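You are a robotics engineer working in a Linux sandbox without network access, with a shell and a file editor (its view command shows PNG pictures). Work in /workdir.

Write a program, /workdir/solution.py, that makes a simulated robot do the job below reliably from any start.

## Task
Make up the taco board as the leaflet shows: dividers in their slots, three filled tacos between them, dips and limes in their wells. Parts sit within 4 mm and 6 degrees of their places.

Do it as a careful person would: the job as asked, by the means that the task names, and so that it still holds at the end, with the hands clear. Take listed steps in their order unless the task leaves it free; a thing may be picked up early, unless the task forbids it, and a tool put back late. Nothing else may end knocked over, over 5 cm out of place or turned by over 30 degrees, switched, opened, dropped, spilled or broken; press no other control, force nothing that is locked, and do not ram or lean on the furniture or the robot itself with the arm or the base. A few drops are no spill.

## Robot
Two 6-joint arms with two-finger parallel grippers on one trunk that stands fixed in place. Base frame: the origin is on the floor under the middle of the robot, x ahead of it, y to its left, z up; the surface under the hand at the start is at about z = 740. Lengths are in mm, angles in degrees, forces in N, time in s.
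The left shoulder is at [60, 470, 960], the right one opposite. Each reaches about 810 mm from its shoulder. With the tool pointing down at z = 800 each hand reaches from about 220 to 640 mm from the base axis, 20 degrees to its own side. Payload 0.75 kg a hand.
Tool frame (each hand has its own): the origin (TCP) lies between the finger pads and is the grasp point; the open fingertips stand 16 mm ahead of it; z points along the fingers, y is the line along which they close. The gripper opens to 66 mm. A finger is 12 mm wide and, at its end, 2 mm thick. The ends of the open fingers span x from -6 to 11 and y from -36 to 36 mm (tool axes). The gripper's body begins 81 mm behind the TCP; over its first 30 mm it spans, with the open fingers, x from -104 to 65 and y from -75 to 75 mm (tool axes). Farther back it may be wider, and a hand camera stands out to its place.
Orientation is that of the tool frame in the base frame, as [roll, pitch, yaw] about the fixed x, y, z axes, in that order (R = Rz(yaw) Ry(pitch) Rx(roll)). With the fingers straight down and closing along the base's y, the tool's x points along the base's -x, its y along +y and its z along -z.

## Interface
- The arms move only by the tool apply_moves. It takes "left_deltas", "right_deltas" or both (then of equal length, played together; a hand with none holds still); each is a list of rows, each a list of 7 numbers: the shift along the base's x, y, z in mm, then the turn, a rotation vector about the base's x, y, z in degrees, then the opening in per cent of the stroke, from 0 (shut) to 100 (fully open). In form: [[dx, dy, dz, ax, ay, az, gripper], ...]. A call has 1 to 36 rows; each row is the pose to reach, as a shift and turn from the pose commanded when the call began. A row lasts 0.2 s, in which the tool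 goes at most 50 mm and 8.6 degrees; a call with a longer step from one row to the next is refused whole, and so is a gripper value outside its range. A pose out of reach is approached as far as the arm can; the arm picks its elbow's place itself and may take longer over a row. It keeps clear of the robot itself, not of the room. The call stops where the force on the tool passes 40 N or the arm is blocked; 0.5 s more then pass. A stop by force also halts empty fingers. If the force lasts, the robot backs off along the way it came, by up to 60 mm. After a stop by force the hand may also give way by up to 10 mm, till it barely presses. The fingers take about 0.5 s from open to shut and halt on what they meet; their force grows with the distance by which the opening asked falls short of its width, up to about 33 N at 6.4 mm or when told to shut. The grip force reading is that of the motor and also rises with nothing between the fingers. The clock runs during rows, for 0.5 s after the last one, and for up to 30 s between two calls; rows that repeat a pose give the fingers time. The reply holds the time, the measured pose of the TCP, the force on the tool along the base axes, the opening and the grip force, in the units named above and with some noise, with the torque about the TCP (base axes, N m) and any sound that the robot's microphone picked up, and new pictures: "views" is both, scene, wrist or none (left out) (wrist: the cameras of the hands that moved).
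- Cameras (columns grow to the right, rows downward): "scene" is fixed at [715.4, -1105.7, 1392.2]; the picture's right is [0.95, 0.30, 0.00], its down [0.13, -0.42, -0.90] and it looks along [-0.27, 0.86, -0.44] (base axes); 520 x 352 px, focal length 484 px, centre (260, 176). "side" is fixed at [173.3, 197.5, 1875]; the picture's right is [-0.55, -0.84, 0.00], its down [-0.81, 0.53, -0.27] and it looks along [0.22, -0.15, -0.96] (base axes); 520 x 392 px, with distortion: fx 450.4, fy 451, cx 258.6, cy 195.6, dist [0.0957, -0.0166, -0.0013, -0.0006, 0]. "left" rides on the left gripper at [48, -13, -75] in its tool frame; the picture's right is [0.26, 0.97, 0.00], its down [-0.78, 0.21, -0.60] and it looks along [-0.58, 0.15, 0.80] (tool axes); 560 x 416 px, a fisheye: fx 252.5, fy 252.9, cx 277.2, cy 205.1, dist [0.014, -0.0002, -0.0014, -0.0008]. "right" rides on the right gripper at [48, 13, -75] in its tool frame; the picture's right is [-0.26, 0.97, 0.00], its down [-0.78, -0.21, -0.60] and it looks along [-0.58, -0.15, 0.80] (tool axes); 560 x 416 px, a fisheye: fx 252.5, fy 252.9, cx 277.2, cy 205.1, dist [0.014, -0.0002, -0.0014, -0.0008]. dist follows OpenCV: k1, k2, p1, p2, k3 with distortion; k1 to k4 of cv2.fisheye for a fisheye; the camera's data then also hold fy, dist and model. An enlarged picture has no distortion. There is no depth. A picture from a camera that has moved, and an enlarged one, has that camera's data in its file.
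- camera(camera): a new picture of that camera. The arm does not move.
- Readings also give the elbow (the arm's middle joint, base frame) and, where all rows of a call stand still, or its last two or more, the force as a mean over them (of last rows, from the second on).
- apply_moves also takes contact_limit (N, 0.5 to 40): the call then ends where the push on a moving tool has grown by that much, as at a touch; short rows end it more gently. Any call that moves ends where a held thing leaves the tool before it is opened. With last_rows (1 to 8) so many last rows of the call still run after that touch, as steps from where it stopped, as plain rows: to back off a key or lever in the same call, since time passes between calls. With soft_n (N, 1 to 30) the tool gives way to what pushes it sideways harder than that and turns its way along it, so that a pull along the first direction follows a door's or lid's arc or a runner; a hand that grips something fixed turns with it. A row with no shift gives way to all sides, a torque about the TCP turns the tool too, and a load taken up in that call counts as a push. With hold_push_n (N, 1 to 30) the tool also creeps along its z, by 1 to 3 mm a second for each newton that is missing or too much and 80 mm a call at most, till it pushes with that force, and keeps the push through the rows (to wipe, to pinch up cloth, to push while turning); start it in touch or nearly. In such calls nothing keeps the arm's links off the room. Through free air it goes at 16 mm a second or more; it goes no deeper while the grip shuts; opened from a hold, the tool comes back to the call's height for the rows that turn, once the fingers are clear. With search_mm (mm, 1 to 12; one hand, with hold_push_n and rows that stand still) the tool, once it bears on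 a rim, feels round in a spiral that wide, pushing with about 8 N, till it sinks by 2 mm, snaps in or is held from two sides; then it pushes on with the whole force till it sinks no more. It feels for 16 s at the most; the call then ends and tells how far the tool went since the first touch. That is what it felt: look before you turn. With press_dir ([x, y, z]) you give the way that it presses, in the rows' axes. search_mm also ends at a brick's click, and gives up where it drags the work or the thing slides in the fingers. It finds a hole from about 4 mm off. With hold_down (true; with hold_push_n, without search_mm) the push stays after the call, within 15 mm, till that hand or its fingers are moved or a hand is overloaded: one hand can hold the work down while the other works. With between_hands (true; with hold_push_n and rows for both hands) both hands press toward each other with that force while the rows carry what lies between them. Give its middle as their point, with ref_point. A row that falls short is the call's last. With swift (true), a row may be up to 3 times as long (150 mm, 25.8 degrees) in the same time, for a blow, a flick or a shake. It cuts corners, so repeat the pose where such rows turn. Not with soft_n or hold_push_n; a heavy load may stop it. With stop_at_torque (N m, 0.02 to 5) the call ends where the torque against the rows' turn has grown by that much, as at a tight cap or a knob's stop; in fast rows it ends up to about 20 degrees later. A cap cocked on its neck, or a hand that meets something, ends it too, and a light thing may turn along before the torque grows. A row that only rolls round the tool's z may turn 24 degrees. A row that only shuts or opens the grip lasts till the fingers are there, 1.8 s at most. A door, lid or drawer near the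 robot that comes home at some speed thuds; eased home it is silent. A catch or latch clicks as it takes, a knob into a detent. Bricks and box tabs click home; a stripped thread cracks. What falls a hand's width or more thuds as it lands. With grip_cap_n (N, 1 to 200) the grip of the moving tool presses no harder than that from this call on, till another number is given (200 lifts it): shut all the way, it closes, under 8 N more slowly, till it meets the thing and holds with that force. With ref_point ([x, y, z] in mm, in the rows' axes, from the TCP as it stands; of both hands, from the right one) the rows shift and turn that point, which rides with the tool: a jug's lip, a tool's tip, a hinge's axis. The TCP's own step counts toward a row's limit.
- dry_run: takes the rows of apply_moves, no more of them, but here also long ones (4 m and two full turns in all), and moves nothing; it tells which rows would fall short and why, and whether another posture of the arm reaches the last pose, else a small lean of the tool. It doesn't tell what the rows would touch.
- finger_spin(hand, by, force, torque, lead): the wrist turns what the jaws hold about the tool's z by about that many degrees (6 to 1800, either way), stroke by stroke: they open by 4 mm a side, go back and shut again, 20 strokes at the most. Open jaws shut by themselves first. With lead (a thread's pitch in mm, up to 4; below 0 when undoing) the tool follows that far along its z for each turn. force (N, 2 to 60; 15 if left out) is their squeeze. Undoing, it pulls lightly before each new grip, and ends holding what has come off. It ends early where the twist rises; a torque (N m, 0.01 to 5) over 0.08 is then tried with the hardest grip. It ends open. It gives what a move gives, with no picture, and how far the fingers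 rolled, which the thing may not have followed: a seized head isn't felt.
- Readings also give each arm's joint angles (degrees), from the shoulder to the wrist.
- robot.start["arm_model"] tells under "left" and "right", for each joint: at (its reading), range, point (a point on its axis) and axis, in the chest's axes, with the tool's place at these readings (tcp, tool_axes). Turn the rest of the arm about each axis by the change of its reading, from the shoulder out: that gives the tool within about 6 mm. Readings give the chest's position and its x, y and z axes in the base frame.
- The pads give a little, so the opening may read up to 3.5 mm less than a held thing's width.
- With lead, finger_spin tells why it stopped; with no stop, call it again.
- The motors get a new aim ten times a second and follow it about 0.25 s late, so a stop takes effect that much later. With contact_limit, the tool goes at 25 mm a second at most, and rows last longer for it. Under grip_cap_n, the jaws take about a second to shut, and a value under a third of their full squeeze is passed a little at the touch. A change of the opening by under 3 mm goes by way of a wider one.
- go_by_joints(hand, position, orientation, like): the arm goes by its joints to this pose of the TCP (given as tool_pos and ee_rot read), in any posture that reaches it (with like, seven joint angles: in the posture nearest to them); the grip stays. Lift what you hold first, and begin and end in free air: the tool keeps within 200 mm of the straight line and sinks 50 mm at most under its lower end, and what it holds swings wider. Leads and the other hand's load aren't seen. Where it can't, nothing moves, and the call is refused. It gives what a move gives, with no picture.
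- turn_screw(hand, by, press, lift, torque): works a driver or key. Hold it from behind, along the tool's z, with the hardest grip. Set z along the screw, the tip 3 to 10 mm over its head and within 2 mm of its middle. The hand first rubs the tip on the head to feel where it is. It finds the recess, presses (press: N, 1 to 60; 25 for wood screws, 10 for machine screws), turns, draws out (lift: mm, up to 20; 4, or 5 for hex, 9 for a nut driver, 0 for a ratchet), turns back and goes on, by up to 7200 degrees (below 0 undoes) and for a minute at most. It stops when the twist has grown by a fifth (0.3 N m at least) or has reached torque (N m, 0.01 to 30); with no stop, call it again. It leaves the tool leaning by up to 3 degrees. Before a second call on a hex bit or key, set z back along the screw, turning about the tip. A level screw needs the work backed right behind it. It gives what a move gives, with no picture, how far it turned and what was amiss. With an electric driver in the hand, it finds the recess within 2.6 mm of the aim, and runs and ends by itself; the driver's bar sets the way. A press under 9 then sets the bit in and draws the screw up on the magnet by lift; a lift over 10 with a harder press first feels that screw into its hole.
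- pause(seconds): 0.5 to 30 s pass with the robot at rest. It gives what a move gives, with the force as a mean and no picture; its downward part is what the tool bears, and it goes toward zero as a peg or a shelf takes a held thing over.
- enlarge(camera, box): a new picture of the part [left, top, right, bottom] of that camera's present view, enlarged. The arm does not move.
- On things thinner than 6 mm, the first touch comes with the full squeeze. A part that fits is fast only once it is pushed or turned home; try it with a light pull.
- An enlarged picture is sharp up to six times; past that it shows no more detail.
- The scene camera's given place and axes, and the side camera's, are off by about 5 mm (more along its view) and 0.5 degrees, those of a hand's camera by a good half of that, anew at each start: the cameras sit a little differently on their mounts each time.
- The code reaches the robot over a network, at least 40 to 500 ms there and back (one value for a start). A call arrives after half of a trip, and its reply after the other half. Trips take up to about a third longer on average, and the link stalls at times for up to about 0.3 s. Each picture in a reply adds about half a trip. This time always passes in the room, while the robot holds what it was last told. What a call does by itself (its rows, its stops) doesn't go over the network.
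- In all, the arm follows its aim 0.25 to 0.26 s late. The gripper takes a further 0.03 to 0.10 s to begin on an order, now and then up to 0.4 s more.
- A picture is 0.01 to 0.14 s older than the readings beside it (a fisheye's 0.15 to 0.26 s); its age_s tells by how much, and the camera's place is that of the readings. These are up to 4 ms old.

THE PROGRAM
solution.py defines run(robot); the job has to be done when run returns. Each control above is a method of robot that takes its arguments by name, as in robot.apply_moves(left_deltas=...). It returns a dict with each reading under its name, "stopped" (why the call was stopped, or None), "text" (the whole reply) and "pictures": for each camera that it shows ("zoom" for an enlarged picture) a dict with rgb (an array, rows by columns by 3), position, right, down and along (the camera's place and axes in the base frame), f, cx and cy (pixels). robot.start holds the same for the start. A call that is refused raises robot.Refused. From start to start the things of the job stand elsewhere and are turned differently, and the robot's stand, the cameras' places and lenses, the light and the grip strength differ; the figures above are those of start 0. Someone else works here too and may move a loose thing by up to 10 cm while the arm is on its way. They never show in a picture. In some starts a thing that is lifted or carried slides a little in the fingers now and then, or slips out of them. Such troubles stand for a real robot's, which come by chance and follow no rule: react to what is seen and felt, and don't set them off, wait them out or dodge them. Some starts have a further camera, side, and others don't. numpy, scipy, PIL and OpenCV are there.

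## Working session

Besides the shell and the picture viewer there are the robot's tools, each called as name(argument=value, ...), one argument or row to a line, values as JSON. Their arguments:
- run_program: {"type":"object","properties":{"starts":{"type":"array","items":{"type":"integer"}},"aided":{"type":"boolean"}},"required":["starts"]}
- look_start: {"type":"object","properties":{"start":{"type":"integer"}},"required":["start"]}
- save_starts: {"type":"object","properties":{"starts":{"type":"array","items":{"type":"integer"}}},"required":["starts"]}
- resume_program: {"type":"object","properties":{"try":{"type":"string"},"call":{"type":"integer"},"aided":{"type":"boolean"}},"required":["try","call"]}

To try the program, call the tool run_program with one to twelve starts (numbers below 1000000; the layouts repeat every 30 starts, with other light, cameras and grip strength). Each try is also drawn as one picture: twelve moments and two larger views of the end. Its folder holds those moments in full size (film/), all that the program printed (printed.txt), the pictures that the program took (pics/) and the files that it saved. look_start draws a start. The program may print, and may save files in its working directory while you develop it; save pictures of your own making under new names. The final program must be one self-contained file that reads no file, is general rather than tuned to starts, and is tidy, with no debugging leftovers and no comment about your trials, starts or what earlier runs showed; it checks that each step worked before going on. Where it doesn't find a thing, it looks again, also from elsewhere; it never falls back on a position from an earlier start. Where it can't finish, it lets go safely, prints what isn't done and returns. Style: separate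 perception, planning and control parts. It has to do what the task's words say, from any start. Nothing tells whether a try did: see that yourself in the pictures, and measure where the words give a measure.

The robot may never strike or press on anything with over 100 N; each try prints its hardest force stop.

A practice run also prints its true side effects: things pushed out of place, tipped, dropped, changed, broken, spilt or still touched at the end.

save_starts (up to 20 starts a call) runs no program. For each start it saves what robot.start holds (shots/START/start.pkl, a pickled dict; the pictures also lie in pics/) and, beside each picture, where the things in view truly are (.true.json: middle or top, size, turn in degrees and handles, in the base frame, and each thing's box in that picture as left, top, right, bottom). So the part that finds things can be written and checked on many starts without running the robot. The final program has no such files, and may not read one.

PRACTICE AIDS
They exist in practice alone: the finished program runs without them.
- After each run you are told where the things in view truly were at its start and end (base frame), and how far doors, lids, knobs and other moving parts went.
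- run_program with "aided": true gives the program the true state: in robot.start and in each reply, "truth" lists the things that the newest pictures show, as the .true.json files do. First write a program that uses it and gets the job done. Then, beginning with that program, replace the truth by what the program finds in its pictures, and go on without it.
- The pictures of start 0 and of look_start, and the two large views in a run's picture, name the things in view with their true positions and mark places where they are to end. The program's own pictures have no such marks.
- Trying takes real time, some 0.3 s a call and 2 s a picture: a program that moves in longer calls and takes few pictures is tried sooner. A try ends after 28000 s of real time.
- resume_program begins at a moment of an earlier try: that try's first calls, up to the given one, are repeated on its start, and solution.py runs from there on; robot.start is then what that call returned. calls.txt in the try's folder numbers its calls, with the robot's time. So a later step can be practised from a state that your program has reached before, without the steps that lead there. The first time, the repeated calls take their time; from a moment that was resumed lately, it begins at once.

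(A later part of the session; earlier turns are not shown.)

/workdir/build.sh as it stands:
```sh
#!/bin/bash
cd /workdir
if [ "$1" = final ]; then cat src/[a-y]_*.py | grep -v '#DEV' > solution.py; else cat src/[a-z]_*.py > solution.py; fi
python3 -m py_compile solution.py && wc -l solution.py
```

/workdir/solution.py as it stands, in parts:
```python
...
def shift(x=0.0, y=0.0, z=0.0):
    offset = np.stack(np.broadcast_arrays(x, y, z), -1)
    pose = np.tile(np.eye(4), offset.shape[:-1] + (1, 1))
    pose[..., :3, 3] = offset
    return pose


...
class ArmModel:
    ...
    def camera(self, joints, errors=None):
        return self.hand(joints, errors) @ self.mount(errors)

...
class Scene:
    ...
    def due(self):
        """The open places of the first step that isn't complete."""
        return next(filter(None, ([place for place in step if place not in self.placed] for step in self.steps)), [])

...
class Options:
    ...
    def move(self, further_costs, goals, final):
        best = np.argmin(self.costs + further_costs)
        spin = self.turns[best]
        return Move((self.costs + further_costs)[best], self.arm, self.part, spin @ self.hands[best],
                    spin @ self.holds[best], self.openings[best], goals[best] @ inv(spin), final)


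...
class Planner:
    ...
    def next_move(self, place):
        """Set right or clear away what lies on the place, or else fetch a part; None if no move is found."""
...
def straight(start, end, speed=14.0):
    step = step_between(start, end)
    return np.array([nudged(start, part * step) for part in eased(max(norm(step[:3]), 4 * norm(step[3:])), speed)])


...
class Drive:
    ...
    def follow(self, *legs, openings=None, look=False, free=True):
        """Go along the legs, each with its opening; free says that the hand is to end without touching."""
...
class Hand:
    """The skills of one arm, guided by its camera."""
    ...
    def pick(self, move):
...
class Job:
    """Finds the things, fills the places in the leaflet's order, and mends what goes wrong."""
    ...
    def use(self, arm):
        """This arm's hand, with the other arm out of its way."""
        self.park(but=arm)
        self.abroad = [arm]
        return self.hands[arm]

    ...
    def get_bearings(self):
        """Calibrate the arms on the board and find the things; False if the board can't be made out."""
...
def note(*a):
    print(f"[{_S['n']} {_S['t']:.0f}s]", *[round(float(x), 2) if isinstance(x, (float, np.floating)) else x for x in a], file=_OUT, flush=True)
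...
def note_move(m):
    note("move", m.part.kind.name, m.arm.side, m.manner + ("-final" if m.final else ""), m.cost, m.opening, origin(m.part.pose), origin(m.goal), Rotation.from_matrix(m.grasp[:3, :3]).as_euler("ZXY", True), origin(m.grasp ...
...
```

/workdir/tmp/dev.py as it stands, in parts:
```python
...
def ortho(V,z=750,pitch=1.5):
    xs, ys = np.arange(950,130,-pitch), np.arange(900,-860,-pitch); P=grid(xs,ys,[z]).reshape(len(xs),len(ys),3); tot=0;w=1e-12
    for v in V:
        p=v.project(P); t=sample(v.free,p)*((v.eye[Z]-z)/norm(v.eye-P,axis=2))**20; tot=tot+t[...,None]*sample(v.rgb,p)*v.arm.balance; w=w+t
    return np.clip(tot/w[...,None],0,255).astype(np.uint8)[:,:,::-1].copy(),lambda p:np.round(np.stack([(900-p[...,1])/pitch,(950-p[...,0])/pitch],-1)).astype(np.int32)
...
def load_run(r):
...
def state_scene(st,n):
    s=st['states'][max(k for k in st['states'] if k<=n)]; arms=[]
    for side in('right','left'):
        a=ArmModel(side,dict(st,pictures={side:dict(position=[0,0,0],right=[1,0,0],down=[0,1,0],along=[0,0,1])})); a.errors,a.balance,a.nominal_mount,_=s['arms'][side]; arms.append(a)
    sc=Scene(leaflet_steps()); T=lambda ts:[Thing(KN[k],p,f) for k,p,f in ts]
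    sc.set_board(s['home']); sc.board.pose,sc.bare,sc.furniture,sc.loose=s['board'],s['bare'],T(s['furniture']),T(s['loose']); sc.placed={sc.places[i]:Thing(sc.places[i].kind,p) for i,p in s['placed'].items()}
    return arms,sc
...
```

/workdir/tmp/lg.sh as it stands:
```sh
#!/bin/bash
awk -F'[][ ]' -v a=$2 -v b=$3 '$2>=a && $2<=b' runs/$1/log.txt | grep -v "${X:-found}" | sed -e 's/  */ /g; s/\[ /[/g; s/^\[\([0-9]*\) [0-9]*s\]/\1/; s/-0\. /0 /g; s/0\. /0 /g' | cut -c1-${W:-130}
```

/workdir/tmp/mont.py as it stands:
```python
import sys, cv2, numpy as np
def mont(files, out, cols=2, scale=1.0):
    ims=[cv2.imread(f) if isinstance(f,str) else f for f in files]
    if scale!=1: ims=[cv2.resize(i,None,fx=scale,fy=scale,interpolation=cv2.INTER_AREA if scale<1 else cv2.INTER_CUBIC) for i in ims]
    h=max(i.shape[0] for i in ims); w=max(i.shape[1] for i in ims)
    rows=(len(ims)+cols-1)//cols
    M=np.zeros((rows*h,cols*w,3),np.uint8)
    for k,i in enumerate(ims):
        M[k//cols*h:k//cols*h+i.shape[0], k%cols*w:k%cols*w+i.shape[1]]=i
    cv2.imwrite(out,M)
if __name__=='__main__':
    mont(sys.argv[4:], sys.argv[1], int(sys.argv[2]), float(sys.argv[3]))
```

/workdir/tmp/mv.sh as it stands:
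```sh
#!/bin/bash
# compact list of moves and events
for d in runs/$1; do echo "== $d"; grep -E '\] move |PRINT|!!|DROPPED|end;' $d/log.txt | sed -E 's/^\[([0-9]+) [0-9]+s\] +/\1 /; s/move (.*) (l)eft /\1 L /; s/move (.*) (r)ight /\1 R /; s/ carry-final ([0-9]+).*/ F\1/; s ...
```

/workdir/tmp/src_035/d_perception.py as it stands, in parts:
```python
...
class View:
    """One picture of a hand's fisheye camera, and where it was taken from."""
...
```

```bash
cd /workdir; cat tmp/dev.py | head -90; cat tmp/sk.py; W=60 tmp/mv.sh '035_*335' | tr '|' '\n' | tail -22 | tr '\n' '|'; echo; grep -E '\] move (tomato|avocado)' runs/035_*335/log.txt runs/035_*359/log.txt | cut -d: -f2- | sed 's/  */ /g' | cut -c1-170
```

```text
import sys,pickle,glob,time,os; sys.path.insert(0,'/workdir/tmp')
from mont import mont
for _f in sorted(glob.glob('/workdir/src/[a-y]_*.py')): exec(compile(open(_f).read(),_f,'exec'))
np.set_printoptions(precision=2,suppress=True,linewidth=220)
NAMES={'taco board':BOARD,'taco divider':DIVIDER,'stand-up shell':SHELL,'taco meat portion':MEAT,'cheese stick':CHEESE,'tomato slice':TOMATO,'avocado slice':AVOCADO}
def true_things(tr): return [Thing(NAMES[t['name']],shift(*t['centre'][:2],t['foot_top_z'][0])@turn(Z,t['yaw']+90)) for t in tr if t['name'] in NAMES]
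def draw(view,things,scale=1,crop=None,text=None,others=None,col=(255,0,255)):
    im=cv2.resize(view.rgb[:,:,::-1],None,fx=scale,fy=scale,interpolation=cv2.INTER_CUBIC)
    for t in things:
        c=Contour(view,t.kind,t.pose,[o for o in (things if others is None else others) if o is not t])
        for p,o in zip(c.pixels,c.outline):
            x,y=np.round((p+.5)*scale-.5).astype(int); im[y:y+1+(scale>1.9),x:x+1+(scale>1.9)]=col if o else (255,255,0)
    if crop is not None:
        P,r=crop; c=(view.project(P[None])[0]*scale); im=cv2.getRectSubPix(im,(r,r),(float(round(c[0]))+.5,float(round(c[1]))+.5))
    if text: cv2.putText(im,text,(2,12),0,.42,(0,0,0),3); cv2.putText(im,text,(2,12),0,.42,(255,255,255),1)
    return im
def survey_runs():
    E=pickle.load(open('/workdir/tmp/boot.pkl','rb'))
    for f in sorted(glob.glob('runs/00[89]_*/log.pkl')):
        st,L=pickle.load(open(f,'rb')); arms={s:ArmModel(s,st) for s in('left','right')}
        for s,a in arms.items(): a.errors=np.delete(E[f,s],[6,7,8])
        yield f[14:16],st,arms,L
def mkviews(arms,L): return [View(arms[l['side']],l['joints'],l['opening'],l['picture']) for l in L]
def cal_runs(only=None):
    C=pickle.load(open('/workdir/tmp/cal2.pkl','rb'))
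    for f in sorted(glob.glob('runs/00[89]_*/log.pkl')):
        name=f[14:16]
        if only and name not in only: continue
        st,L=pickle.load(open(f,'rb')); arms={s:ArmModel(s,st) for s in('left','right')}; b,E=C[name]
        for s,a in arms.items(): a.errors,a.balance=E[s]
        T=true_things(st['truth']); M=b@inv(T[0].pose)
        for t in T: t.pose=M@t.pose
        yield name,arms,T,mkviews(arms,L)
def ortho(V,z=750,pitch=1.5):
    xs, ys = np.arange(950,130,-pitch), np.arange(900,-860,-pitch); P=grid(xs,ys,[z]).reshape(len(xs),len(ys),3); tot=0;w=1e-12
    for v in V:
        p=v.project(P); t=sample(v.free,p)*((v.eye[Z]-z)/norm(v.eye-P,axis=2))**20; tot=tot+t[...,None]*sample(v.rgb,p)*v.arm.balance; w=w+t
    return np.clip(tot/w[...,None],0,255).astype(np.uint8)[:,:,::-1].copy(),lambda p:np.round(np.stack([(900-p[...,1])/pitch,(950-p[...,0])/pitch],-1)).astype(np.int32)
class Zoom(View):
    def __init__(self,p):
        self.p=p; View.__init__(self,None,None,66,dict(p,dist=[0,0,0,0]))
    def refresh(self):
        p=self.p; c=shift(*p['position']); u,_,v=np.linalg.svd(np.transpose([p['right'],p['down'],p['along']])); c[:3,:3]=u@v
        self.camera=c; self.eye=origin(c); self.cells=(self.rgb//6).astype(np.int32)@np.int32([43*43,43,1]); self.free=cv2.erode(np.ones(self.rgb.shape[:2],np.float32),np.ones((7,7)),borderValue=0)
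    def project(self,P):
        l=(P-self.eye)@self.camera[:3,:3]; return l[...,:2]/np.maximum(l[...,2:],1)*self.focal+self.centre
    def ground(self,u,v,z):
        d=self.camera[:3,:3]@np.r_[(np.array([u,v])-self.centre)/self.focal,1]; return self.eye+d*(z-self.eye[2])/d[2]
KN={k.name:k for k in(BOARD,TRAY,BINS,WALL,BEAM,ARM_FOOT,LEAFLET,DIVIDER,SHELL,MEAT,CHEESE,TOMATO,AVOCADO,LIME,CREAM,SALSA,*TOPPLED)}
def furn(name): return [Thing(KN[n],p) for n,p in pickle.load(open('/workdir/tmp/furn.pkl','rb'))[name]]
import json
def layout_truth(n):
    R={}
    for f in glob.glob(f'/workdir/shots/{n}/pics/*.true.json'):
        for t in json.load(open(f))['things']: R[t['name'],tuple(t['centre'])]=t
    return list(R.values())
def note(*a): pass
def sketch(*a): pass
def load_run(r):
    f=open(glob.glob(f'/workdir/runs/{r}*/views.pkl')[0],'rb'); st=pickle.load(f); V={}; S={}
    try:
        while True:
            d=pickle.load(f)
            if d['tag']=='view': V[d['n']]=d
            elif d['tag']=='state': st.setdefault('states',{})[d['n']]=d
            else: S[d['k']]=d
    except (EOFError,pickle.UnpicklingError): pass
    return st,V,S
def sk_view(st,V,s):
    a=ArmModel(s['side'],st if 'mount' not in s else dict(st,pictures={s['side']:dict(position=[0,0,0],right=[1,0,0],down=[0,1,0],along=[0,0,1])})); a.nominal_mount=s.get('mount',a.nominal_mount); a.errors,a.balance=s['errors'],s['balance']; d=V[s['n']]; v=View(a,d['joints'],d['opening'],d['picture']); v.truth=d['truth']
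    return v,KN[s['kind']],[Thing(KN[n],p) for n,p in s['others']]
def sk_draw(v,k,pose,oth,text,size=300):
    P=v.project(apply(pose,k.shape.corners)); r=min(max(np.ptp(P,axis=0).max()*1.25,120),416); c=np.clip((P.max(0)+P.min(0))/2,r/2,[560-r/2,416-r/2]); sc=size/r
    im=cv2.warpAffine(v.rgb[:,:,::-1],np.array([[sc,0,size/2-sc*c[0]],[0,sc,size/2-sc*c[1]]]),(size,size),flags=cv2.INTER_CUBIC); C=Contour(v,k,pose,oth)
    for p,o in zip(C.pixels,C.outline):
        x,y=np.round((p-c)*sc+size/2-.5).astype(int)
        if 0<=x<size and 0<=y<size: im[y:y+2,x:x+2]=(255,0,255) if o else (255,200,0)
    cv2.putText(im,text,(2,12),0,.42,(0,0,0),3); cv2.putText(im,text,(2,12),0,.42,(255,255,255),1); return im

def state_scene(st,n):
    s=st['states'][max(k for k in st['states'] if k<=n)]; arms=[]
    for side in('right','left'):
        a=ArmModel(side,dict(st,pictures={side:dict(position=[0,0,0],right=[1,0,0],down=[0,1,0],along=[0,0,1])})); a.errors,a.balance,a.nominal_mount,_=s['arms'][side]; arms.append(a)
    sc=Scene(leaflet_steps()); T=lambda ts:[Thing(KN[k],p,f) for k,p,f in ts]
    sc.set_board(s['home']); sc.board.pose,sc.bare,sc.furniture,sc.loose=s['board'],s['bare'],T(s['furniture']),T(s['loose']); sc.placed={sc.places[i]:Thing(sc.places[i].kind,p) for i,p in s['placed'].items()}
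    return arms,sc
def save_state(j): pass
from dev import *
ims=[]; size=int(os.environ.get('S',300))
for a in sys.argv[1:]:
    if '_' in a: st,V,S=load_run(a); rn=a; continue
    if a[0]=='n': n=min(k for k in V if k>=int(a[1:])); ims.append(cv2.resize(V[n]['picture']['rgb'][:340,110:450,::-1],(size,size),interpolation=cv2.INTER_AREA)); cv2.putText(ims[-1],f'{rn[-3:]}:{n}',(2,size-4),0,.5,(255,255,255),1); continue
    s=S[int(a)]; v,k,oth=sk_view(st,V,s); ims.append(sk_draw(v,k,s['pose'],oth,f"#{a} {s['tag']} {s['support']:.2f}",size))
mont(ims,'tmp/a.png',min(len(ims),1800//size))
287 cheese R c2|297 cheese L F1|308 cheese L drag-f0|318 a shell is no longer in its place.|318 shell L shove-f2|330 cheese R c3|340 cheese L F3|351 cheese R F3|363 tomato slice R c2|364 tomato slice SHIFTED|364 tomato slice R c2|375 tomato slice L F1|386 avocado slice L F1|398 tomato slice R drag0|405 !! heard: thud|406 tomato slice LOST|421 no tomato slice |434 no tomato slice |447 no tomato slice |461 Not in place: tomato slice, lime, lime, salsa dip, cream|461 end; wall 2971.03 cpu 407.81||
[363 1305s] move tomato slice right carry 2.01 39.0 [ 369.7 -216.2 744. ] [418. -27.8 764. ] [180. 0. 0.] [0. 0. 4.]
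[364 1313s] move tomato slice right carry 2.01 39.0 [ 363. -214.7 744. ] [418. -27.8 764. ] [180. 0. 0.] [0. 0. 4.]
[375 1351s] move tomato slice left carry-final 1.08 39.0 [418.4 -24.9 764. ] [529.1 155.5 798.6] [-0. 0. -8.] [0.4 0. 4.4]
[386 1387s] move avocado slice left carry-final 1.4 39.0 [329.6 167.3 740. ] [534.6 89.1 799.5] [-0. 0. -8.] [0.4 0. 4.4]
[398 1464s] move tomato slice right drag 0.9 8.0 [ 301.1 -305.8 740. ] [ 266.4 -285.8 740. ] [135. 0. 8.] [ 4.5 -4.5 13.1]
[262 920s] move tomato slice left carry-final 1.04 39.0 [281.6 262.6 740. ] [496.7 261. 799.4] [-0. 0. 0.] [0. 0. 4.]
[277 971s] move avocado slice right carry 7.44 44.0 [ 233.3 -335.7 740. ] [449.6 35.3 764.2] [18. 0. 40.] [-2. 0. 6.3]
[289 1013s] move avocado slice right drag 6.2 8.0 [ 407.4 -395.4 740. ] [ 407.3 -435.4 740. ] [-90. 0. -8.] [ -0. -12.3 13.1]
[344 1316s] move avocado slice left carry 3.66 35.0 [241.8 323.4 740. ] [508. 481. 744.] [-0. 8. 0.] [0. 0.5 5. ]
[363 1434s] move tomato slice right carry 2.54 39.0 [ 390.9 -222.6 744. ] [389.4 83.1 764.2] [ -0. 0. -16.] [0.8 0. 4.8]
[373 1471s] move tomato slice left carry-final 1.3 39.0 [391.1 85.2 764.2] [496.6 125. 798.9] [-0. 0. 0.] [0. 0. 4.]
```

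```bash
cd /workdir; cat src/b_things.py | sed -n 60,209p; grep -n "def bare_table" -A28 src/d_perception.py
```

```text
        self.points, self.directions, self.normals, self.rims = map(np.array, zip(*samples))
        self.sharp = (self.normals[:, 0] * self.normals[:, 1]).sum(1) < 0.6

    @staticmethod
    def _creases(corners):
        hull = ConvexHull(corners)
        for face, neighbours in enumerate(hull.neighbors):
            for opposite, other in enumerate(neighbours):
                first, second = hull.equations[[face, other], :3]
                if face < other and first @ second < 0.9999:
                    yield (*corners[np.delete(hull.simplices[face], opposite)], first, second)


def block(length, width, height, edge_radius):
    return Shape(prism(rectangle(length, width), 0, height), edge_radius=edge_radius)


def shell_shape(length=128.0, foot=36.2, mouth=51.5, height=63.0, wall=2.1):
    """An oval sheet, folded into a flat floor and two leaning sides."""
    half_sheet = height + foot / 2
    fold = np.arcsin(foot / 2 / half_sheet)
    angles = np.linspace(fold, np.pi - fold, 17)
    x, z = length / 2 * np.cos(angles), half_sheet * np.sin(angles) - foot / 2
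    y = (foot + (mouth - foot) * z / height) / 2
    side = np.vstack([np.column_stack([x, y - inset, z]) for inset in (0, wall)])
    angles = np.linspace(-fold, fold, 5)
    end = np.column_stack([length / 2 * np.cos(angles), half_sheet * np.sin(angles)])
    return Shape(side, side * [1, -1, 1], prism(np.vstack([end, -end]), 0, wall))


def lime_shape(diameter=47.0, height=30.0, foot=22.0, peel=1.4):
    """A half lime with its cut face up; the pale face counts as a hole turned inside out."""
    angles, face = np.linspace(0, np.arccos(foot / diameter), 5), diameter - 2 * peel
    rings = [prism(circle(diameter * np.cos(a), 24), (height - peel) * (1 - np.sin(a) / np.sin(angles[-1]))) for a in angles]
    return Shape(np.vstack(rings + [prism(circle(face, 24), height)]), holes=[circle(face)[::-1]])


def tray_shape(length=350.0, width=280.0, height=14.0, rim=7.0):
    ends = [rectangle(rim, width) + [side * (length - rim) / 2, 0] for side in (1, -1)]
    sides = [rectangle(length, rim) + [0, side * (width - rim) / 2] for side in (1, -1)]
    return Shape(*[prism(outline, 0, height) for outline in ends + sides],
                 prism(rectangle(length, width), 0, TRAY_FLOOR), pitch=12.0)


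@dataclass(eq=False)
class Kind:
    """A sort of thing: its form, its colours, and the turn after which it looks the same (0: round).

    A toppled part counts as a kind of its own; righted is what a quarter turn makes of it.
    """

    name: str
    shape: Shape
    period: float
    colours: tuple
    face: tuple = ()
    righted: "Kind" = None

    @property
    def upright(self):
        return self.righted.upright if self.righted else self

    def tipped(self, way):
        """The pose of a toppled part, after a quarter turn that way about y, in the frame of what it has become."""
        length, width, height = self.shape.size
        return (turn(Z, 0 if width == self.righted.shape.size[Y] else 90) @ shift(z=length / 2)
                @ turn(Y, 90 * way) @ shift(z=-height / 2))

    def rolled(self, angle, name):
        """The toppled kind that a roll about x makes of this one."""
        corners = apply(turn(X, -angle), self.shape.corners)
        low, high = corners.min(0), corners.max(0)
        shape = Shape(corners - [0, (low + high)[Y] / 2, low[Z]], edge_radius=self.shape.edge_radius)
        return replace(self, name=name, shape=shape, period=min(self.period, 180), righted=self)

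    @property
    def flips(self):
        """The half turns that make a difference."""
        return (0, 180) if self.period == 360 else (0,)


CUP = Shape(prism(circle(54.0), 0, 34.0))
SLICE = Shape(prism(segment(59.4, 25.5), 0, 12.2))

DIVIDER = Kind("divider", block(70.0, 18.0, 44.0, 1.2), 180, ("beech",), face=("beech", "bright wood"))
SHELL = Kind("shell", shell_shape(), 180, ("maize",))
MEAT = Kind("meat", block(97.0, 23.2, 18.8, 2.4), 180, ("meat",), face=("meat", "speckles"))
CHEESE = Kind("cheese", block(84.0, 24.0, 12.0, 0.4), 180, ("cheese",))
TOMATO = Kind("tomato slice", SLICE, 360, ("red",))
AVOCADO = Kind("avocado slice", SLICE, 360, ("green",))
LIME = Kind("lime", lime_shape(), 0, ("green",))
CREAM = Kind("cream dip", CUP, 0, ("white",))
SALSA = Kind("salsa dip", CUP, 0, ("white", "red"), face=("red",))
FILLINGS = (MEAT, CHEESE, TOMATO, AVOCADO)

UPENDED_DIVIDER = replace(DIVIDER, name="upended divider", shape=block(44.0, 18.0, 70.0, 1.2), righted=DIVIDER)
LYING_DIVIDER = replace(DIVIDER, name="lying divider", shape=block(70.0, 44.0, 18.0, 1.2), righted=UPENDED_DIVIDER)
UPENDED_MEAT = replace(MEAT, name="upended meat", shape=block(18.8, 23.2, 97.0, 2.4), righted=MEAT)
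UPTURNED_LIME = LIME.rolled(180, "upturned lime")
ON_SIDE = {kind: kind.rolled(90, kind.name + " on its side") for kind in FILLINGS}
TURNABLE = (UPENDED_DIVIDER, LYING_DIVIDER, UPENDED_MEAT, UPTURNED_LIME)  # stood on its rim, the lime rolls upright
TOPPLED = (*TURNABLE, *ON_SIDE.values())

SLOTS = [(33.0, y) for y in (136.0, 68.0, 0.0, -68.0)]
LIME_WELLS = [(-74.0, 102.0), (-74.0, -34.0)]
DIP_WELLS = [(60.0, -120.0), (-58.0, -120.0)]
HOLES = ([rectangle(71.6, 19.6) + at for at in SLOTS] + [circle(43.6) + at for at in LIME_WELLS]
         + [circle(55.6) + at for at in DIP_WELLS])

BOARD = Kind("board", Shape(prism(rectangle(220.0, 320.0), 0, BOARD_TOP), holes=HOLES, pitch=4.0), 360, ("walnut",))
TRAY = Kind("tray", tray_shape(), 180, ("grey",))
TRAY_RIM = replace(TRAY, shape=Shape(prism(rectangle(*TRAY.shape.size[:2]), 12.0, 16.0), pitch=5.0))
SHEET = np.column_stack([rectangle(150.0, 421.0), [3.0, 266.0, 266.0, 3.0]])
LEAFLET = Kind("leaflet", Shape(np.vstack([SHEET, SHEET * [1, 1, 0]]), pitch=20.0), 360, ("white",))
BIN_RIM = prism(rectangle(286.0, 185.0), 71.0)
BINS = Kind("row of bins", Shape(prism(rectangle(590.0, 190.0) + [150, 0], 0, 74.0),
                                 prism(rectangle(220.0, 150.0), 0, 130.0), pitch=50.0), 360, ("plastic",))
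WALL = Kind("wall", Shape(prism(rectangle(2000.0, 400.0) + [0, 200], 0, 1000.0), pitch=500.0), 360, ())
BEAM = Kind("robot's beam", Shape(prism(rectangle(350.0, 1300.0), 0, 92.0), pitch=500.0), 360, ())
ARM_FOOT = Kind("arm's foot", Shape(prism(circle(210.0, 12), 0, 175.0), prism(circle(170.0, 12), 0, 300.0), pitch=500.0),
                0, ())

FLOORS = {TRAY: TRAY_FLOOR, BOARD: BOARD_TOP}


@dataclass(eq=False)
class Place:
    """Where a part belongs, in the board's frame."""

    kind: Kind
    pose: np.ndarray

    @property
    def sunk(self):
        return origin(self.pose)[Z] < BOARD_TOP


def leaflet_steps():
    """The leaflet's steps in their order; the places within a step may be filled in any order."""
    tacos = [(33.0, y) for y in (102.0, 34.0, -34.0)]

    def step(kinds, spots, height):
        return [Place(kind, shift(*spot, BOARD_TOP + height)) for kind, spot in zip(kinds, spots)]

    return [step([DIVIDER] * 4, SLOTS, -WELL_DEPTH),
            step([SHELL] * 3, tacos, 0.0),
            step([MEAT] * 3, tacos, 2.9),
            step([CHEESE] * 3, tacos, 22.7),
            step([TOMATO, AVOCADO, TOMATO], tacos, 34.7),
            step([LIME, LIME, SALSA, CREAM], LIME_WELLS + DIP_WELLS, -WELL_DEPTH)]
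319:def bare_table(views, things):
320-    """Points between the trays and the board around which the views show nothing but the table and known things."""
321-    points = grid(np.arange(250, 520, 16), np.arange(-224, 225, 16), [TABLE])
322-    around = points[:, None] + grid(*[np.arange(-40, 41, 10)] * 2, [0])
323-    bounds = hull_planes(np.vstack([apply(thing.pose, thing.kind.shape.corners)[:, :2]
324-                                    for thing in things if thing.kind in FLOORS]))
325-    within = (points[:, :2] @ bounds[:, :2].T + bounds[:, 2]).max(1) < 0
326-    explained = coverage(("table",), around, views) > 0.3
327-    for thing in things:
328-        explained |= (abs(apply(inv(thing.pose), around)[..., :2]) < thing.kind.shape.size[:2] / 2 + 12).all(2)
329-    return points[within & (explained.mean(1) > 0.9) & (floor_heights(points, things) == TABLE)]
330-
331-
332-def likely_poses(kind, views, most, things=()):
333-    """Poses at which the views show a patch of the kind's colour and outline."""
334-    shape = kind.shape
335-    pitch = max(3.0, shape.radius / 30)
336-    xs, ys = np.arange(130, 950, pitch), np.arange(-760, 900, pitch)
337-    points = grid(xs, ys, [shape.size[Z] * (0.6 if kind is SHELL else 1.0)])
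338-    points[:, Z] += floor_heights(points, things)
339-    plan = coverage(kind.face or kind.colours, points.reshape(len(xs), len(ys), 3), views)
340-    yaws = np.arange(0, kind.period or 1, np.clip(600 / shape.radius, 4, 15))
341-    half = int(shape.radius / pitch) + 4
342-    responses = []
343-    for yaw in yaws:
344-        inside = np.zeros((2 * half + 1,) * 2, np.float32)
345-        outline = shape.footprint @ turn(Z, yaw)[:2, :2].T / pitch + half
346-        cv2.fillConvexPoly(inside, (outline[:, ::-1] * 16).round().astype(np.int32), 1, shift=4)
347-        around = cv2.dilate(inside, np.ones((5, 5))) - inside
```

```bash
cd /workdir; export OMP_NUM_THREADS=1; cat > tmp/t40.py <<'E'
from dev import *
ims=[]
for r in ('035_*335','035_*359'):
    st,V,S=load_run(r); arms,sc=state_scene(st,40); A={a.side:a for a in arms}
    views=[View(A[d['side']],d['joints'],d['opening'],d['picture']) for n,d in V.items() if n<28]
    im,to=ortho(views,742,1.3)
    for x in (200,260,300): cv2.line(im,tuple(to(np.array([x,900.]))),tuple(to(np.array([x,-800.]))),(255,0,255),1)
    ims.append(im[280:,200:1200])
cv2.imwrite('tmp/a.png',np.vstack(ims))
E
python3 tmp/t40.py; cp tmp/a.png tmp/b.png; S=360 python3 tmp/sk.py '035_*335' n399 n406 '035_*359' n278 n280 n285
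```

```text
(no output)
```

View /workdir/tmp/b.png

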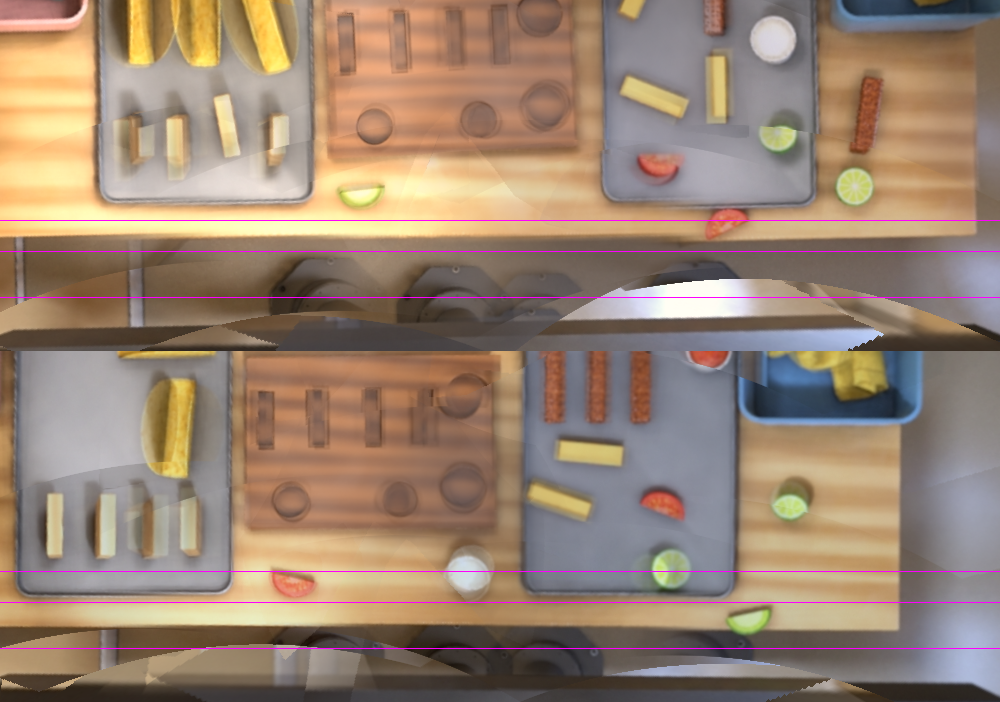

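View /workdir/tmp/a.png

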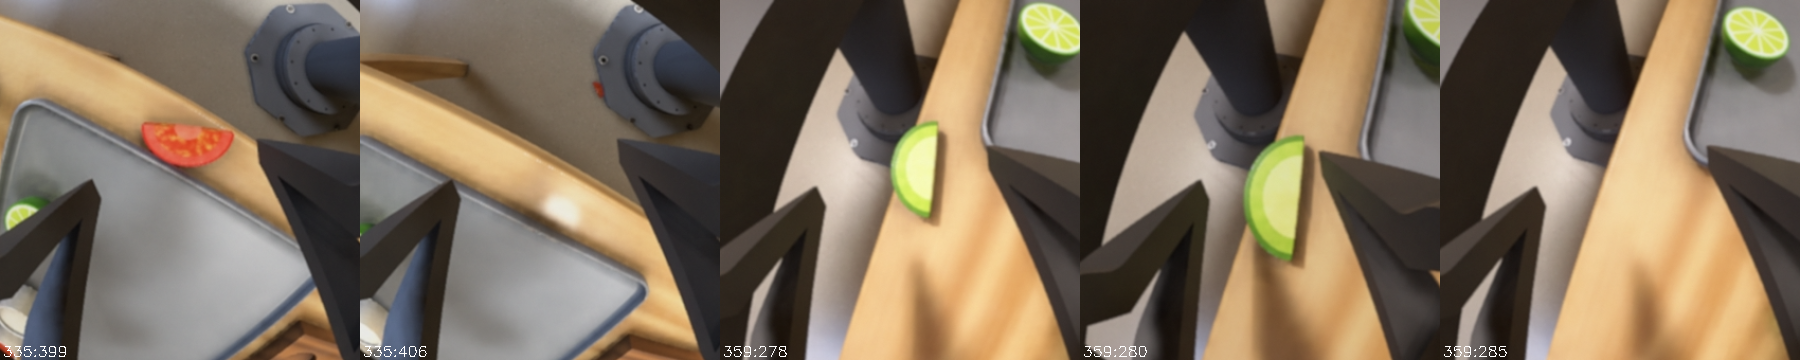

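```bash
cd /workdir; sed -n '280,286p' runs/035_*359/calls.txt | cut -c1-420; cat src/f_control.py | sed -n 1,147p; ls runs/035_*359/film
```

```text
280 982.0 s apply_moves
281 984.4 s apply_moves
282 987.1 s apply_moves
283 988.1 s apply_moves
284 989.7 s apply_moves
285 994.1 s apply_moves
286 1002.2 s apply_moves


# =============================================================================
# Control
# =============================================================================

class Setback(Exception):
    """A step did not work, and the job goes on from a new look."""


class Shifted(Setback):
    """Seen from near, and before any touch, things stand otherwise than the move was planned for."""


class BoardAstray(Setback):
    """The board isn't where it was."""


class Drive:
    """Moves one arm along paths of true hand poses, making up for sag and joint friction.

    A joint stands still until its order lies beyond a certain play, so each order leads
    its joint by that play.  A Kalman filter learns from the readings what is left over:
    the offset of the robot's commanded pose, more sag, more play, and the load's weight.
    """

    ROW_SHIFT, ROW_TURN, MOST_ROWS = 48.0, 8.3, 36
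    OFFSET, SAG, PLAY, LOAD = slice(0, 6), slice(6, 12), slice(12, 18), slice(18, 19)
    SOFTNESS = np.degrees([1, 1, 1, 4, 4, 4]) / 140e3
    NOISE = np.array([0.35] * 3 + [0.16] * 3)

    def __init__(self, robot, model):
        self.robot, self.model, self.side = robot, model, model.side
        self.grip = STROKE
        self.sense, self.learnt = np.zeros(6), np.zeros(19)
        self.doubt = np.diag([1.5, 1.5, 2.0, 0.4, 0.4, 0.3] + [0.02, 0.1, 0.1, 0.05, 0.05, 0.02]
                             + [0.03, 0.08, 0.05, 0.04, 0.04, 0.04] + [0.0]) ** 2
        self._read(robot.start)
        self.order = self._order_for(self.joints) + [0, 0.31, 0.07, 0, 0, 0]

    @property
    def pose(self):
        return self.model.hand(self.joints)

    def follow(self, *legs, openings=None, look=False, free=True):
        """Go along the legs, each with its opening; free says that the hand is to end without touching."""
        rows, joints, travel = [], self.joints, np.zeros(6)
        for leg, opening in zip(legs, openings or [self.grip] * len(legs)):
            aims = self.model.joints_for(leg)
            for index, aim in enumerate(aims):
                ahead = aims[index:] - joints
                ahead = ahead[(abs(ahead) > 0.025).argmax(0), range(6)]
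                sense = np.where(abs(ahead) > 0.025, np.sign(ahead), self.sense if index else 0)
                changed, self.sense = sense != self.sense, sense
                if index == 0 and changed.any():
                    rows.append(np.append(self._order_for(joints), opening))
                travel = np.where(changed, 0, travel) + abs(aim - joints)
                joints = aim
                rows.append(np.append(self._order_for(joints), opening))
        self._send(rows + rows[-1:] * (2 if look else 1), look)
        if free and not self.stopped and abs(self.joints - joints).max() < 8.0:
            self._learn((travel > 0.15) & (self.sense != 0))

    def settle(self, pose, play):
        """Correct the hand's pose till it is no farther than that to the side of the given one."""
        for _ in range(3):
            gap = origin(self.pose) - origin(pose)
            if self.stopped or max(norm(gap[:2]), abs(gap[Z]) / 2.5, norm(step_between(pose, self.pose)[3:])) < play:
                return
            self.follow(straight(self.pose, pose))
            note("   settle", gap, origin(self.pose) - origin(pose))  #DEV

    def set_fingers(self, opening, force=None):
        self._send([np.append(self.order, opening)] * 3, **({} if force is None else {"grip_cap_n": force}))

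    def expect_load(self, weight):
        """Make up for this weight from now on; one below zero presses down."""
        self._forget(self.LOAD, 0.5 * max(weight, 0))
        self.learnt[self.LOAD] = weight

    def _tool(self, joints):
        return self.model.forward(joints) @ inv(TOOL_TO_HAND)

    def _jacobian(self, joints):
        """The tool's shift in the base's axes and turn in its own, for a degree of each joint."""
        here, moved = self._tool(joints), self._tool(joints + 0.01 * np.eye(6))
        return np.hstack([origin(moved) - origin(here), step_between(here, moved)[:, 3:]]).T / 0.01

    def _effects(self, jacobian):
        """What each state of the filter adds to the orders."""
        return np.column_stack([-inv(jacobian), np.eye(6), np.diag(self.sense), np.degrees(jacobian[Z]) * self.SOFTNESS])

    def _order_for(self, joints):
        play = [0.14, 0.76 + 0.57 * np.sin(np.radians(joints[1])), 0.35, 0.08, 0.15, 0.13]
        return joints - self.model.sag(joints) + self.sense * play + self._effects(self._jacobian(joints)) @ self.learnt

    def _learn(self, moved):
        effects = self._effects(self._jacobian(self.joints))[moved]
        noise = effects[:, self.OFFSET] * self.NOISE
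        self.doubt[self.SAG, self.SAG] += np.diag([0.004, 0.02, 0.015, 0.01, 0.01, 0.005]) ** 2
        spread = effects @ self.doubt @ effects.T + noise @ noise.T + 0.03 ** 2 * np.eye(len(effects))
        surprise = (self.order - self._order_for(self.joints))[moved]
        gain = self.doubt @ effects.T @ inv(spread) / max(1.0, surprise @ inv(spread) @ surprise / 20)
        self.learnt += gain @ surprise
        self.doubt -= gain @ effects @ self.doubt
        offset = self.learnt[self.OFFSET]
        tool = shift(*offset[:3]) @ nudged(self._tool(self.order), offset * [0, 0, 0, 1, 1, 1])
        self.order, self.learnt[self.OFFSET] = self.model.inverse(tool @ TOOL_TO_HAND), 0

    def _forget(self, states, spread):
        self.doubt[states], self.doubt[:, states] = 0, 0
        self.doubt[states, states] = np.diag(np.atleast_1d(spread)) ** 2

    def _doubt_order(self):
        self._forget(self.OFFSET, [10.0, 10.0, 14.0, 2.0, 2.0, 1.0])

    def _read(self, reply):
        self.joints = self.model.inverse(self.model.read_pose(reply))
        self.opening = reply[self.side + "_opening"]
        self.picture = (reply.get("pictures") or {}).get(self.side)
        self.stopped = bool(reply.get("stopped")) or "out of reach" in reply.get("text", "")
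        self.lost_hold = "left the tool" in reply.get("text", "")
        if self.stopped:
            self.order = self._order_for(self.joints)
            self._doubt_order()

    def _send(self, aims, look=False, **options):
        rows, last = [], self.order
        for *order, opening in aims:
            step = step_between(self._tool(last), self._tool(np.array(order)))
            pieces = int(max(norm(step[:3]) / self.ROW_SHIFT, norm(step[3:]) / self.ROW_TURN)) + 1
            rows += [np.append(row, opening) for row in np.linspace(last, order, pieces + (pieces > 2) + 1)[1:]]
            last = np.array(order)
        for first in range(0, len(rows), self.MOST_ROWS):
            batch = np.array(rows[first:first + self.MOST_ROWS])
            start, poses = self._tool(self.order), self._tool(batch[:, :6])
            turns = Rotation.from_matrix(poses[:, :3, :3] @ start[:3, :3].T).as_rotvec(degrees=True)
            deltas = np.column_stack([origin(poses) - origin(start), turns, np.minimum(batch[:, 6] / STROKE, 1) * 100])
            views = "wrist" if look and first + self.MOST_ROWS >= len(rows) else "none"
            try:
                reply = self.robot.apply_moves(**{self.side + "_deltas": deltas.tolist()}, views=views, **options)
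            except self.robot.Refused as refusal:
                raise Setback(f"a move was refused ({refusal})") from refusal
            self.order, self.grip = batch[-1, :6], batch[-1, 6]
            self._read(reply)
            if self.stopped:
                return
00_0s.png
01_44s.png
02_92s.png
03_167s.png
04_233s.png
05_328s.png
06_507s.png
07_706s.png
08_920s.png
09_1105s.png
10_1297s.png
11_1512s.png
```

```bash
cd /workdir; cat src/z_dev.py | head -70; cat tmp/res.py; python3 tmp/res.py '035_*359' 282; ls -d runs/035_*359
```

```text
import pickle, time
np.set_printoptions(precision=1, suppress=True, linewidth=200)
_LIMIT = 2600
_OUT = open("log.txt", "w"); _PK = open("views.pkl", "wb"); _S = dict(n=0, t=0, truth=None, k=0)
def note(*a):
    print(f"[{_S['n']} {_S['t']:.0f}s]", *[round(float(x), 2) if isinstance(x, (float, np.floating)) else x for x in a], file=_OUT, flush=True)
_print = print
def print(*a, **k):
    if not k: note("PRINT", *a)
    else: _print(*a, **k)
def note_move(m):
    note("move", m.part.kind.name, m.arm.side, m.manner + ("-final" if m.final else ""), m.cost, m.opening, origin(m.part.pose), origin(m.goal), Rotation.from_matrix(m.grasp[:3, :3]).as_euler("ZXY", True), origin(m.grasp))
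def sketch(tag, view, kind, expected, match, others):
    _S["k"] += 1
    note(f"   #{_S['k']}", tag, kind.name, step_between(expected, match.pose), match.support, match.colour, match.share)
    pickle.dump(dict(k=_S["k"], n=view.n, tag=tag, side=view.arm.side, mount=view.arm.nominal_mount, errors=view.arm.errors, balance=view.arm.balance, kind=kind.name,
                     expected=expected, pose=match.pose, support=match.support, others=[(t.kind.name, t.pose) for t in others]), _PK); _PK.flush()
_read0, _view0, _run0 = Drive._read, View.__init__, run
def _read(self, reply):
    _read0(self, reply); _S["t"] = reply["time"]; _S["truth"] = reply.get("truth")
    if reply["time"] > 0: _S["n"] += 1
    if reply["time"] > _LIMIT: raise RuntimeError("dev time limit")
    heard = [l for l in reply.get("text", "").splitlines() if not l.startswith(("time", "left_", "right_", "left joints", "right joints", "chest", "stops so far"))]
    if reply.get("stopped") or any(w in l for l in heard for w in ("sound", "heard", "short", "felt", "touch", "reach", "slip", "left the")): note("  !!", " / ".join(heard)[:500])
def _view(self, arm, joints, opening, picture):
    _view0(self, arm, joints, opening, picture); self.n = _S["n"]
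    pickle.dump(dict(tag="view", n=self.n, side=arm.side, joints=joints, opening=opening, picture=dict(picture), truth=_S["truth"]), _PK)
Drive._read, View.__init__ = _read, _view
def run(robot):
    pickle.dump({k: v for k, v in robot.start.items()}, _PK); t0 = time.time()
    try: _run0(robot)
    except RuntimeError as e: _print("DEV STOP", e)
    finally: note("end; wall", time.time() - t0, "cpu", time.process_time()); _PK.flush()

_KINDS = {k.name: k for k in list(globals().values()) if isinstance(k, Kind)}
def save_state(job):
    sc = job.scene; T = lambda ts: [(t.kind.name, t.pose, t.failures) for t in ts]
    pickle.dump(dict(tag="state", n=_S["n"], k0=_S["k"], arms={a.side: (a.errors, a.balance, a.nominal_mount, {k: getattr(job.hands[a].drive, k) for k in ("order", "sense", "learnt", "doubt", "grip")}) for a in job.arms},
        board=sc.board.pose, home=sc.board_home, bare=sc.bare, furniture=T(sc.furniture), loose=T(sc.loose), placed={sc.places.index(p): t.pose for p, t in sc.placed.items()}, abroad=[a.side for a in job.abroad]), _PK)
_STATE = None
_bearings0 = Job.get_bearings
def _bearings(job):
    if _STATE is None: return _bearings0(job)
    import base64; s = pickle.loads(base64.b64decode(_STATE)); sc = job.scene; T = lambda ts: [Thing(_KINDS[n], p, f) for n, p, f in ts]
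    for a in job.arms:
        a.errors, a.balance, a.nominal_mount, d = s["arms"][a.side]; job.hands[a].drive.__dict__.update(d)
    sc.set_board(s["home"]); sc.board.pose, sc.bare, sc.furniture, sc.loose = s["board"], s["bare"], T(s["furniture"]), T(s["loose"])
    sc.placed = {sc.places[i]: Thing(sc.places[i].kind, p) for i, p in s["placed"].items()}; job.abroad = [a for a in job.arms if a.side in s["abroad"]]; _S["n"], _S["k"] = s["n"], s["k0"]
    return True
Job.get_bearings = _bearings
_arm0 = ArmModel.__init__
def _arm(self, side, start):
    if _STATE is not None: start = dict(start, pictures={side: dict(position=[0, 0, 0], right=[1, 0, 0], down=[0, 1, 0], along=[0, 0, 1])})
    _arm0(self, side, start)
ArmModel.__init__ = _arm

_STEPS = range(6);
Scene.due = lambda self: next(filter(None, ([p for p in self.steps[i] if p not in self.placed] for i in _STEPS)), [])
_DROP = {}; _rng = np.random.default_rng()
_send0, _carry0 = Drive._send, Hand.carry
def _carry(self, goal):
    self.drive._drop = _rng.random() < _DROP.get(self.load.kind.name, 0)
    _carry0(self, goal)
def _send(self, aims, look=False, **o):
    if not getattr(self, "_drop", False): return _send0(self, aims, look, **o)
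    self._drop = False; k = int(_rng.uniform(0.4, 0.85) * len(aims)); aims = [np.append(a[:6], self.opening + 9 if i >= k else a[6]) for i, a in enumerate(aims[:k + 4])]
    _send0(self, aims); self.lost_hold = True; note("  DROPPED", origin(self.pose))
Drive._send, Hand.carry = _send, _carry
from dev import *
import base64
st,V,S=load_run(sys.argv[1]); n=max(k for k in st['states'] if k<=int(sys.argv[2])); os.system('./build.sh')
s=open('solution.py').read().replace('_STATE = None','_STATE = %r'%base64.b64encode(pickle.dumps(st['states'][n]))); open('solution.py','w').write(s); print('resume at call',n)
2405 solution.py
resume at call 276
runs/035_start359
```

```bash
cd /workdir; cat >> solution.py <<'E'

def _xrun(job):
    job.get_bearings(); place = job.scene.due()[0]; move = job.planner.next_move(place); note_move(move)
    hand = job.use(move.arm); d = hand.drive; robot = d.robot
    sq0 = Hand.squeeze
    def snap():
        r = robot.camera(camera=d.side); View(hand.arm, d.joints, d.opening, r["pictures"][d.side]); _S["n"] += 1; note("snap", r.get(d.side + "_opening"), r.get(d.side + "_grip_force"), [l for l in r["text"].splitlines() if "heard" in l])
    def sq(self, grip, askew):
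        snap(); sq0(self, grip, askew); snap(); snap()
    Hand.squeeze = sq
    hand.pick(move); snap()
    for i in range(3):
        d.follow(straight(d.pose, shift(z=6) @ d.pose), look=True); View(hand.arm, d.joints, d.opening, d.picture); note("lift", d.opening, d.lost_hold)
Job.run = _xrun
E
```

```text
(no output)
```

resume_program(
  try="035_start359",
  call=276,
)

```text
start 359: the program ran to its end; ended at 997 s after 15 calls; force stops 0; side effects: tb topping1 is still touched; picture: runs/036_start359/film.png
truly, at the start (base frame, mm): taco board middle [468.0, 159.0, 752.0], turned -89.0 degrees; taco divider middle [359.0, 568.0, 766.0], turned -90.0 degrees; taco divider middle [359.0, 508.0, 766.0], turned -90.0 degrees; taco divider middle [359.0, 448.0, 766.0], turned -90.0 degrees; taco divider middle [359.0, 388.0, 766.0], turned -90.0 degrees; stand-up shell middle [418.0, 688.0, 770.0], turned 72.0 degrees; taco meat portion middle [547.0, -78.0, 754.0], turned -90.0 degrees; cheese stick middle [696.0, -154.0, 746.0], turned -107.0 degrees; tomato slice middle [284.0, 262.0, 746.0], turned 168.0 degrees; stand-up shell middle [601.0, 424.0, 774.0], turned 0.0 degrees; taco meat portion middle [547.0, -134.0, 754.0], turned -90.0 degrees; cheese stick middle [398.0, -86.0, 750.0], turned 162.0 degrees; avocado slice middle [243.0, -338.0, 746.0], turned -168.0 degrees; stand-up shell middle [490.0, 406.0, 774.0], turned 85.0 degrees; taco meat portion middle [547.0, -190.0, 754.0], turned -90.0 degrees; cheese stick middle [460.0, -126.0, 750.0], turned -5.0 degrees
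truly, at the end (base frame, mm): taco board middle [468.0, 159.0, 752.0], turned -89.0 degrees; taco divider middle [501.0, 227.0, 776.0], turned -89.0 degrees; taco divider middle [500.0, 295.0, 776.0], turned -89.0 degrees; taco divider middle [502.0, 92.0, 776.0], turned -89.0 degrees; taco divider middle [502.0, 159.0, 776.0], turned -89.0 degrees; stand-up shell middle [500.0, 193.0, 794.0], turned 91.0 degrees; taco meat portion middle [501.0, 124.0, 777.0], turned -89.0 degrees; cheese stick middle [502.0, 125.0, 793.0], turned -89.0 degrees; tomato slice middle [498.0, 261.0, 805.0], turned -89.0 degrees; stand-up shell middle [502.0, 124.0, 794.0], turned 91.0 degrees; taco meat portion middle [498.0, 261.0, 777.0], turned -90.0 degrees; cheese stick middle [500.0, 261.0, 793.0], turned -89.0 degrees; avocado slice middle [246.0, -328.0, 765.0], turned -151.0 degrees; stand-up shell middle [498.0, 261.0, 794.0], turned 91.0 degrees; taco meat portion middle [501.0, 191.0, 777.0], turned -89.0 degrees; cheese stick middle [499.0, 194.0, 793.0], turned 89.0 degrees
```

```bash
cd /workdir; ./build.sh; X='settle\|tray' W=150 tmp/lg.sh '036_*359' 270 300; S=300 python3 tmp/sk.py '036_*359' n281 n283 n284 n285 n287 n289; grep -h -E "left the tool" runs/0[23][0-9]_*/log.txt | sed -E 's/.*in row ([0-9]+).*/\1/' | sort -n | uniq -c | tr '\n' ' '
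```

```text
2405 solution.py
276 move avocado slice right carry 7.44 44.0 [233.3 -335.7 740 ] [449.6 35.3 764.2] [18. 0 40.] [-2. 0 6.3]
278 #206 locate avocado slice [-0.9 1.7 0.2 0 0 0.1] 0.66 0.84 1.0
278 gauged [0.2 0 2.3] 0.69
280 #207 locate avocado slice [-0.1 0.7 0.2 0 0 -0.4] 0.55 0.91 1.0
280 gauged [0.1 0 0.4] 0.58
283 at grasp [-0.8 1.3 -0.6] [0 0.4 0 ]
284 snap None None []
286 snap None None []
287 snap None None []
287 gripped 20.2 [0.2 1.9 -1.7]
288 snap None None []
289 lift 20.2 False
290 lift 20.4 False
291 lift 20.4 False
291 end; wall 63.16 cpu 4.41
      1 1       1 9       2 10       4 11       3 12       1 13       1 14       2 18       2 19       3 20       3 21       1 22       1 24       1 26       1 27       1 32 
```

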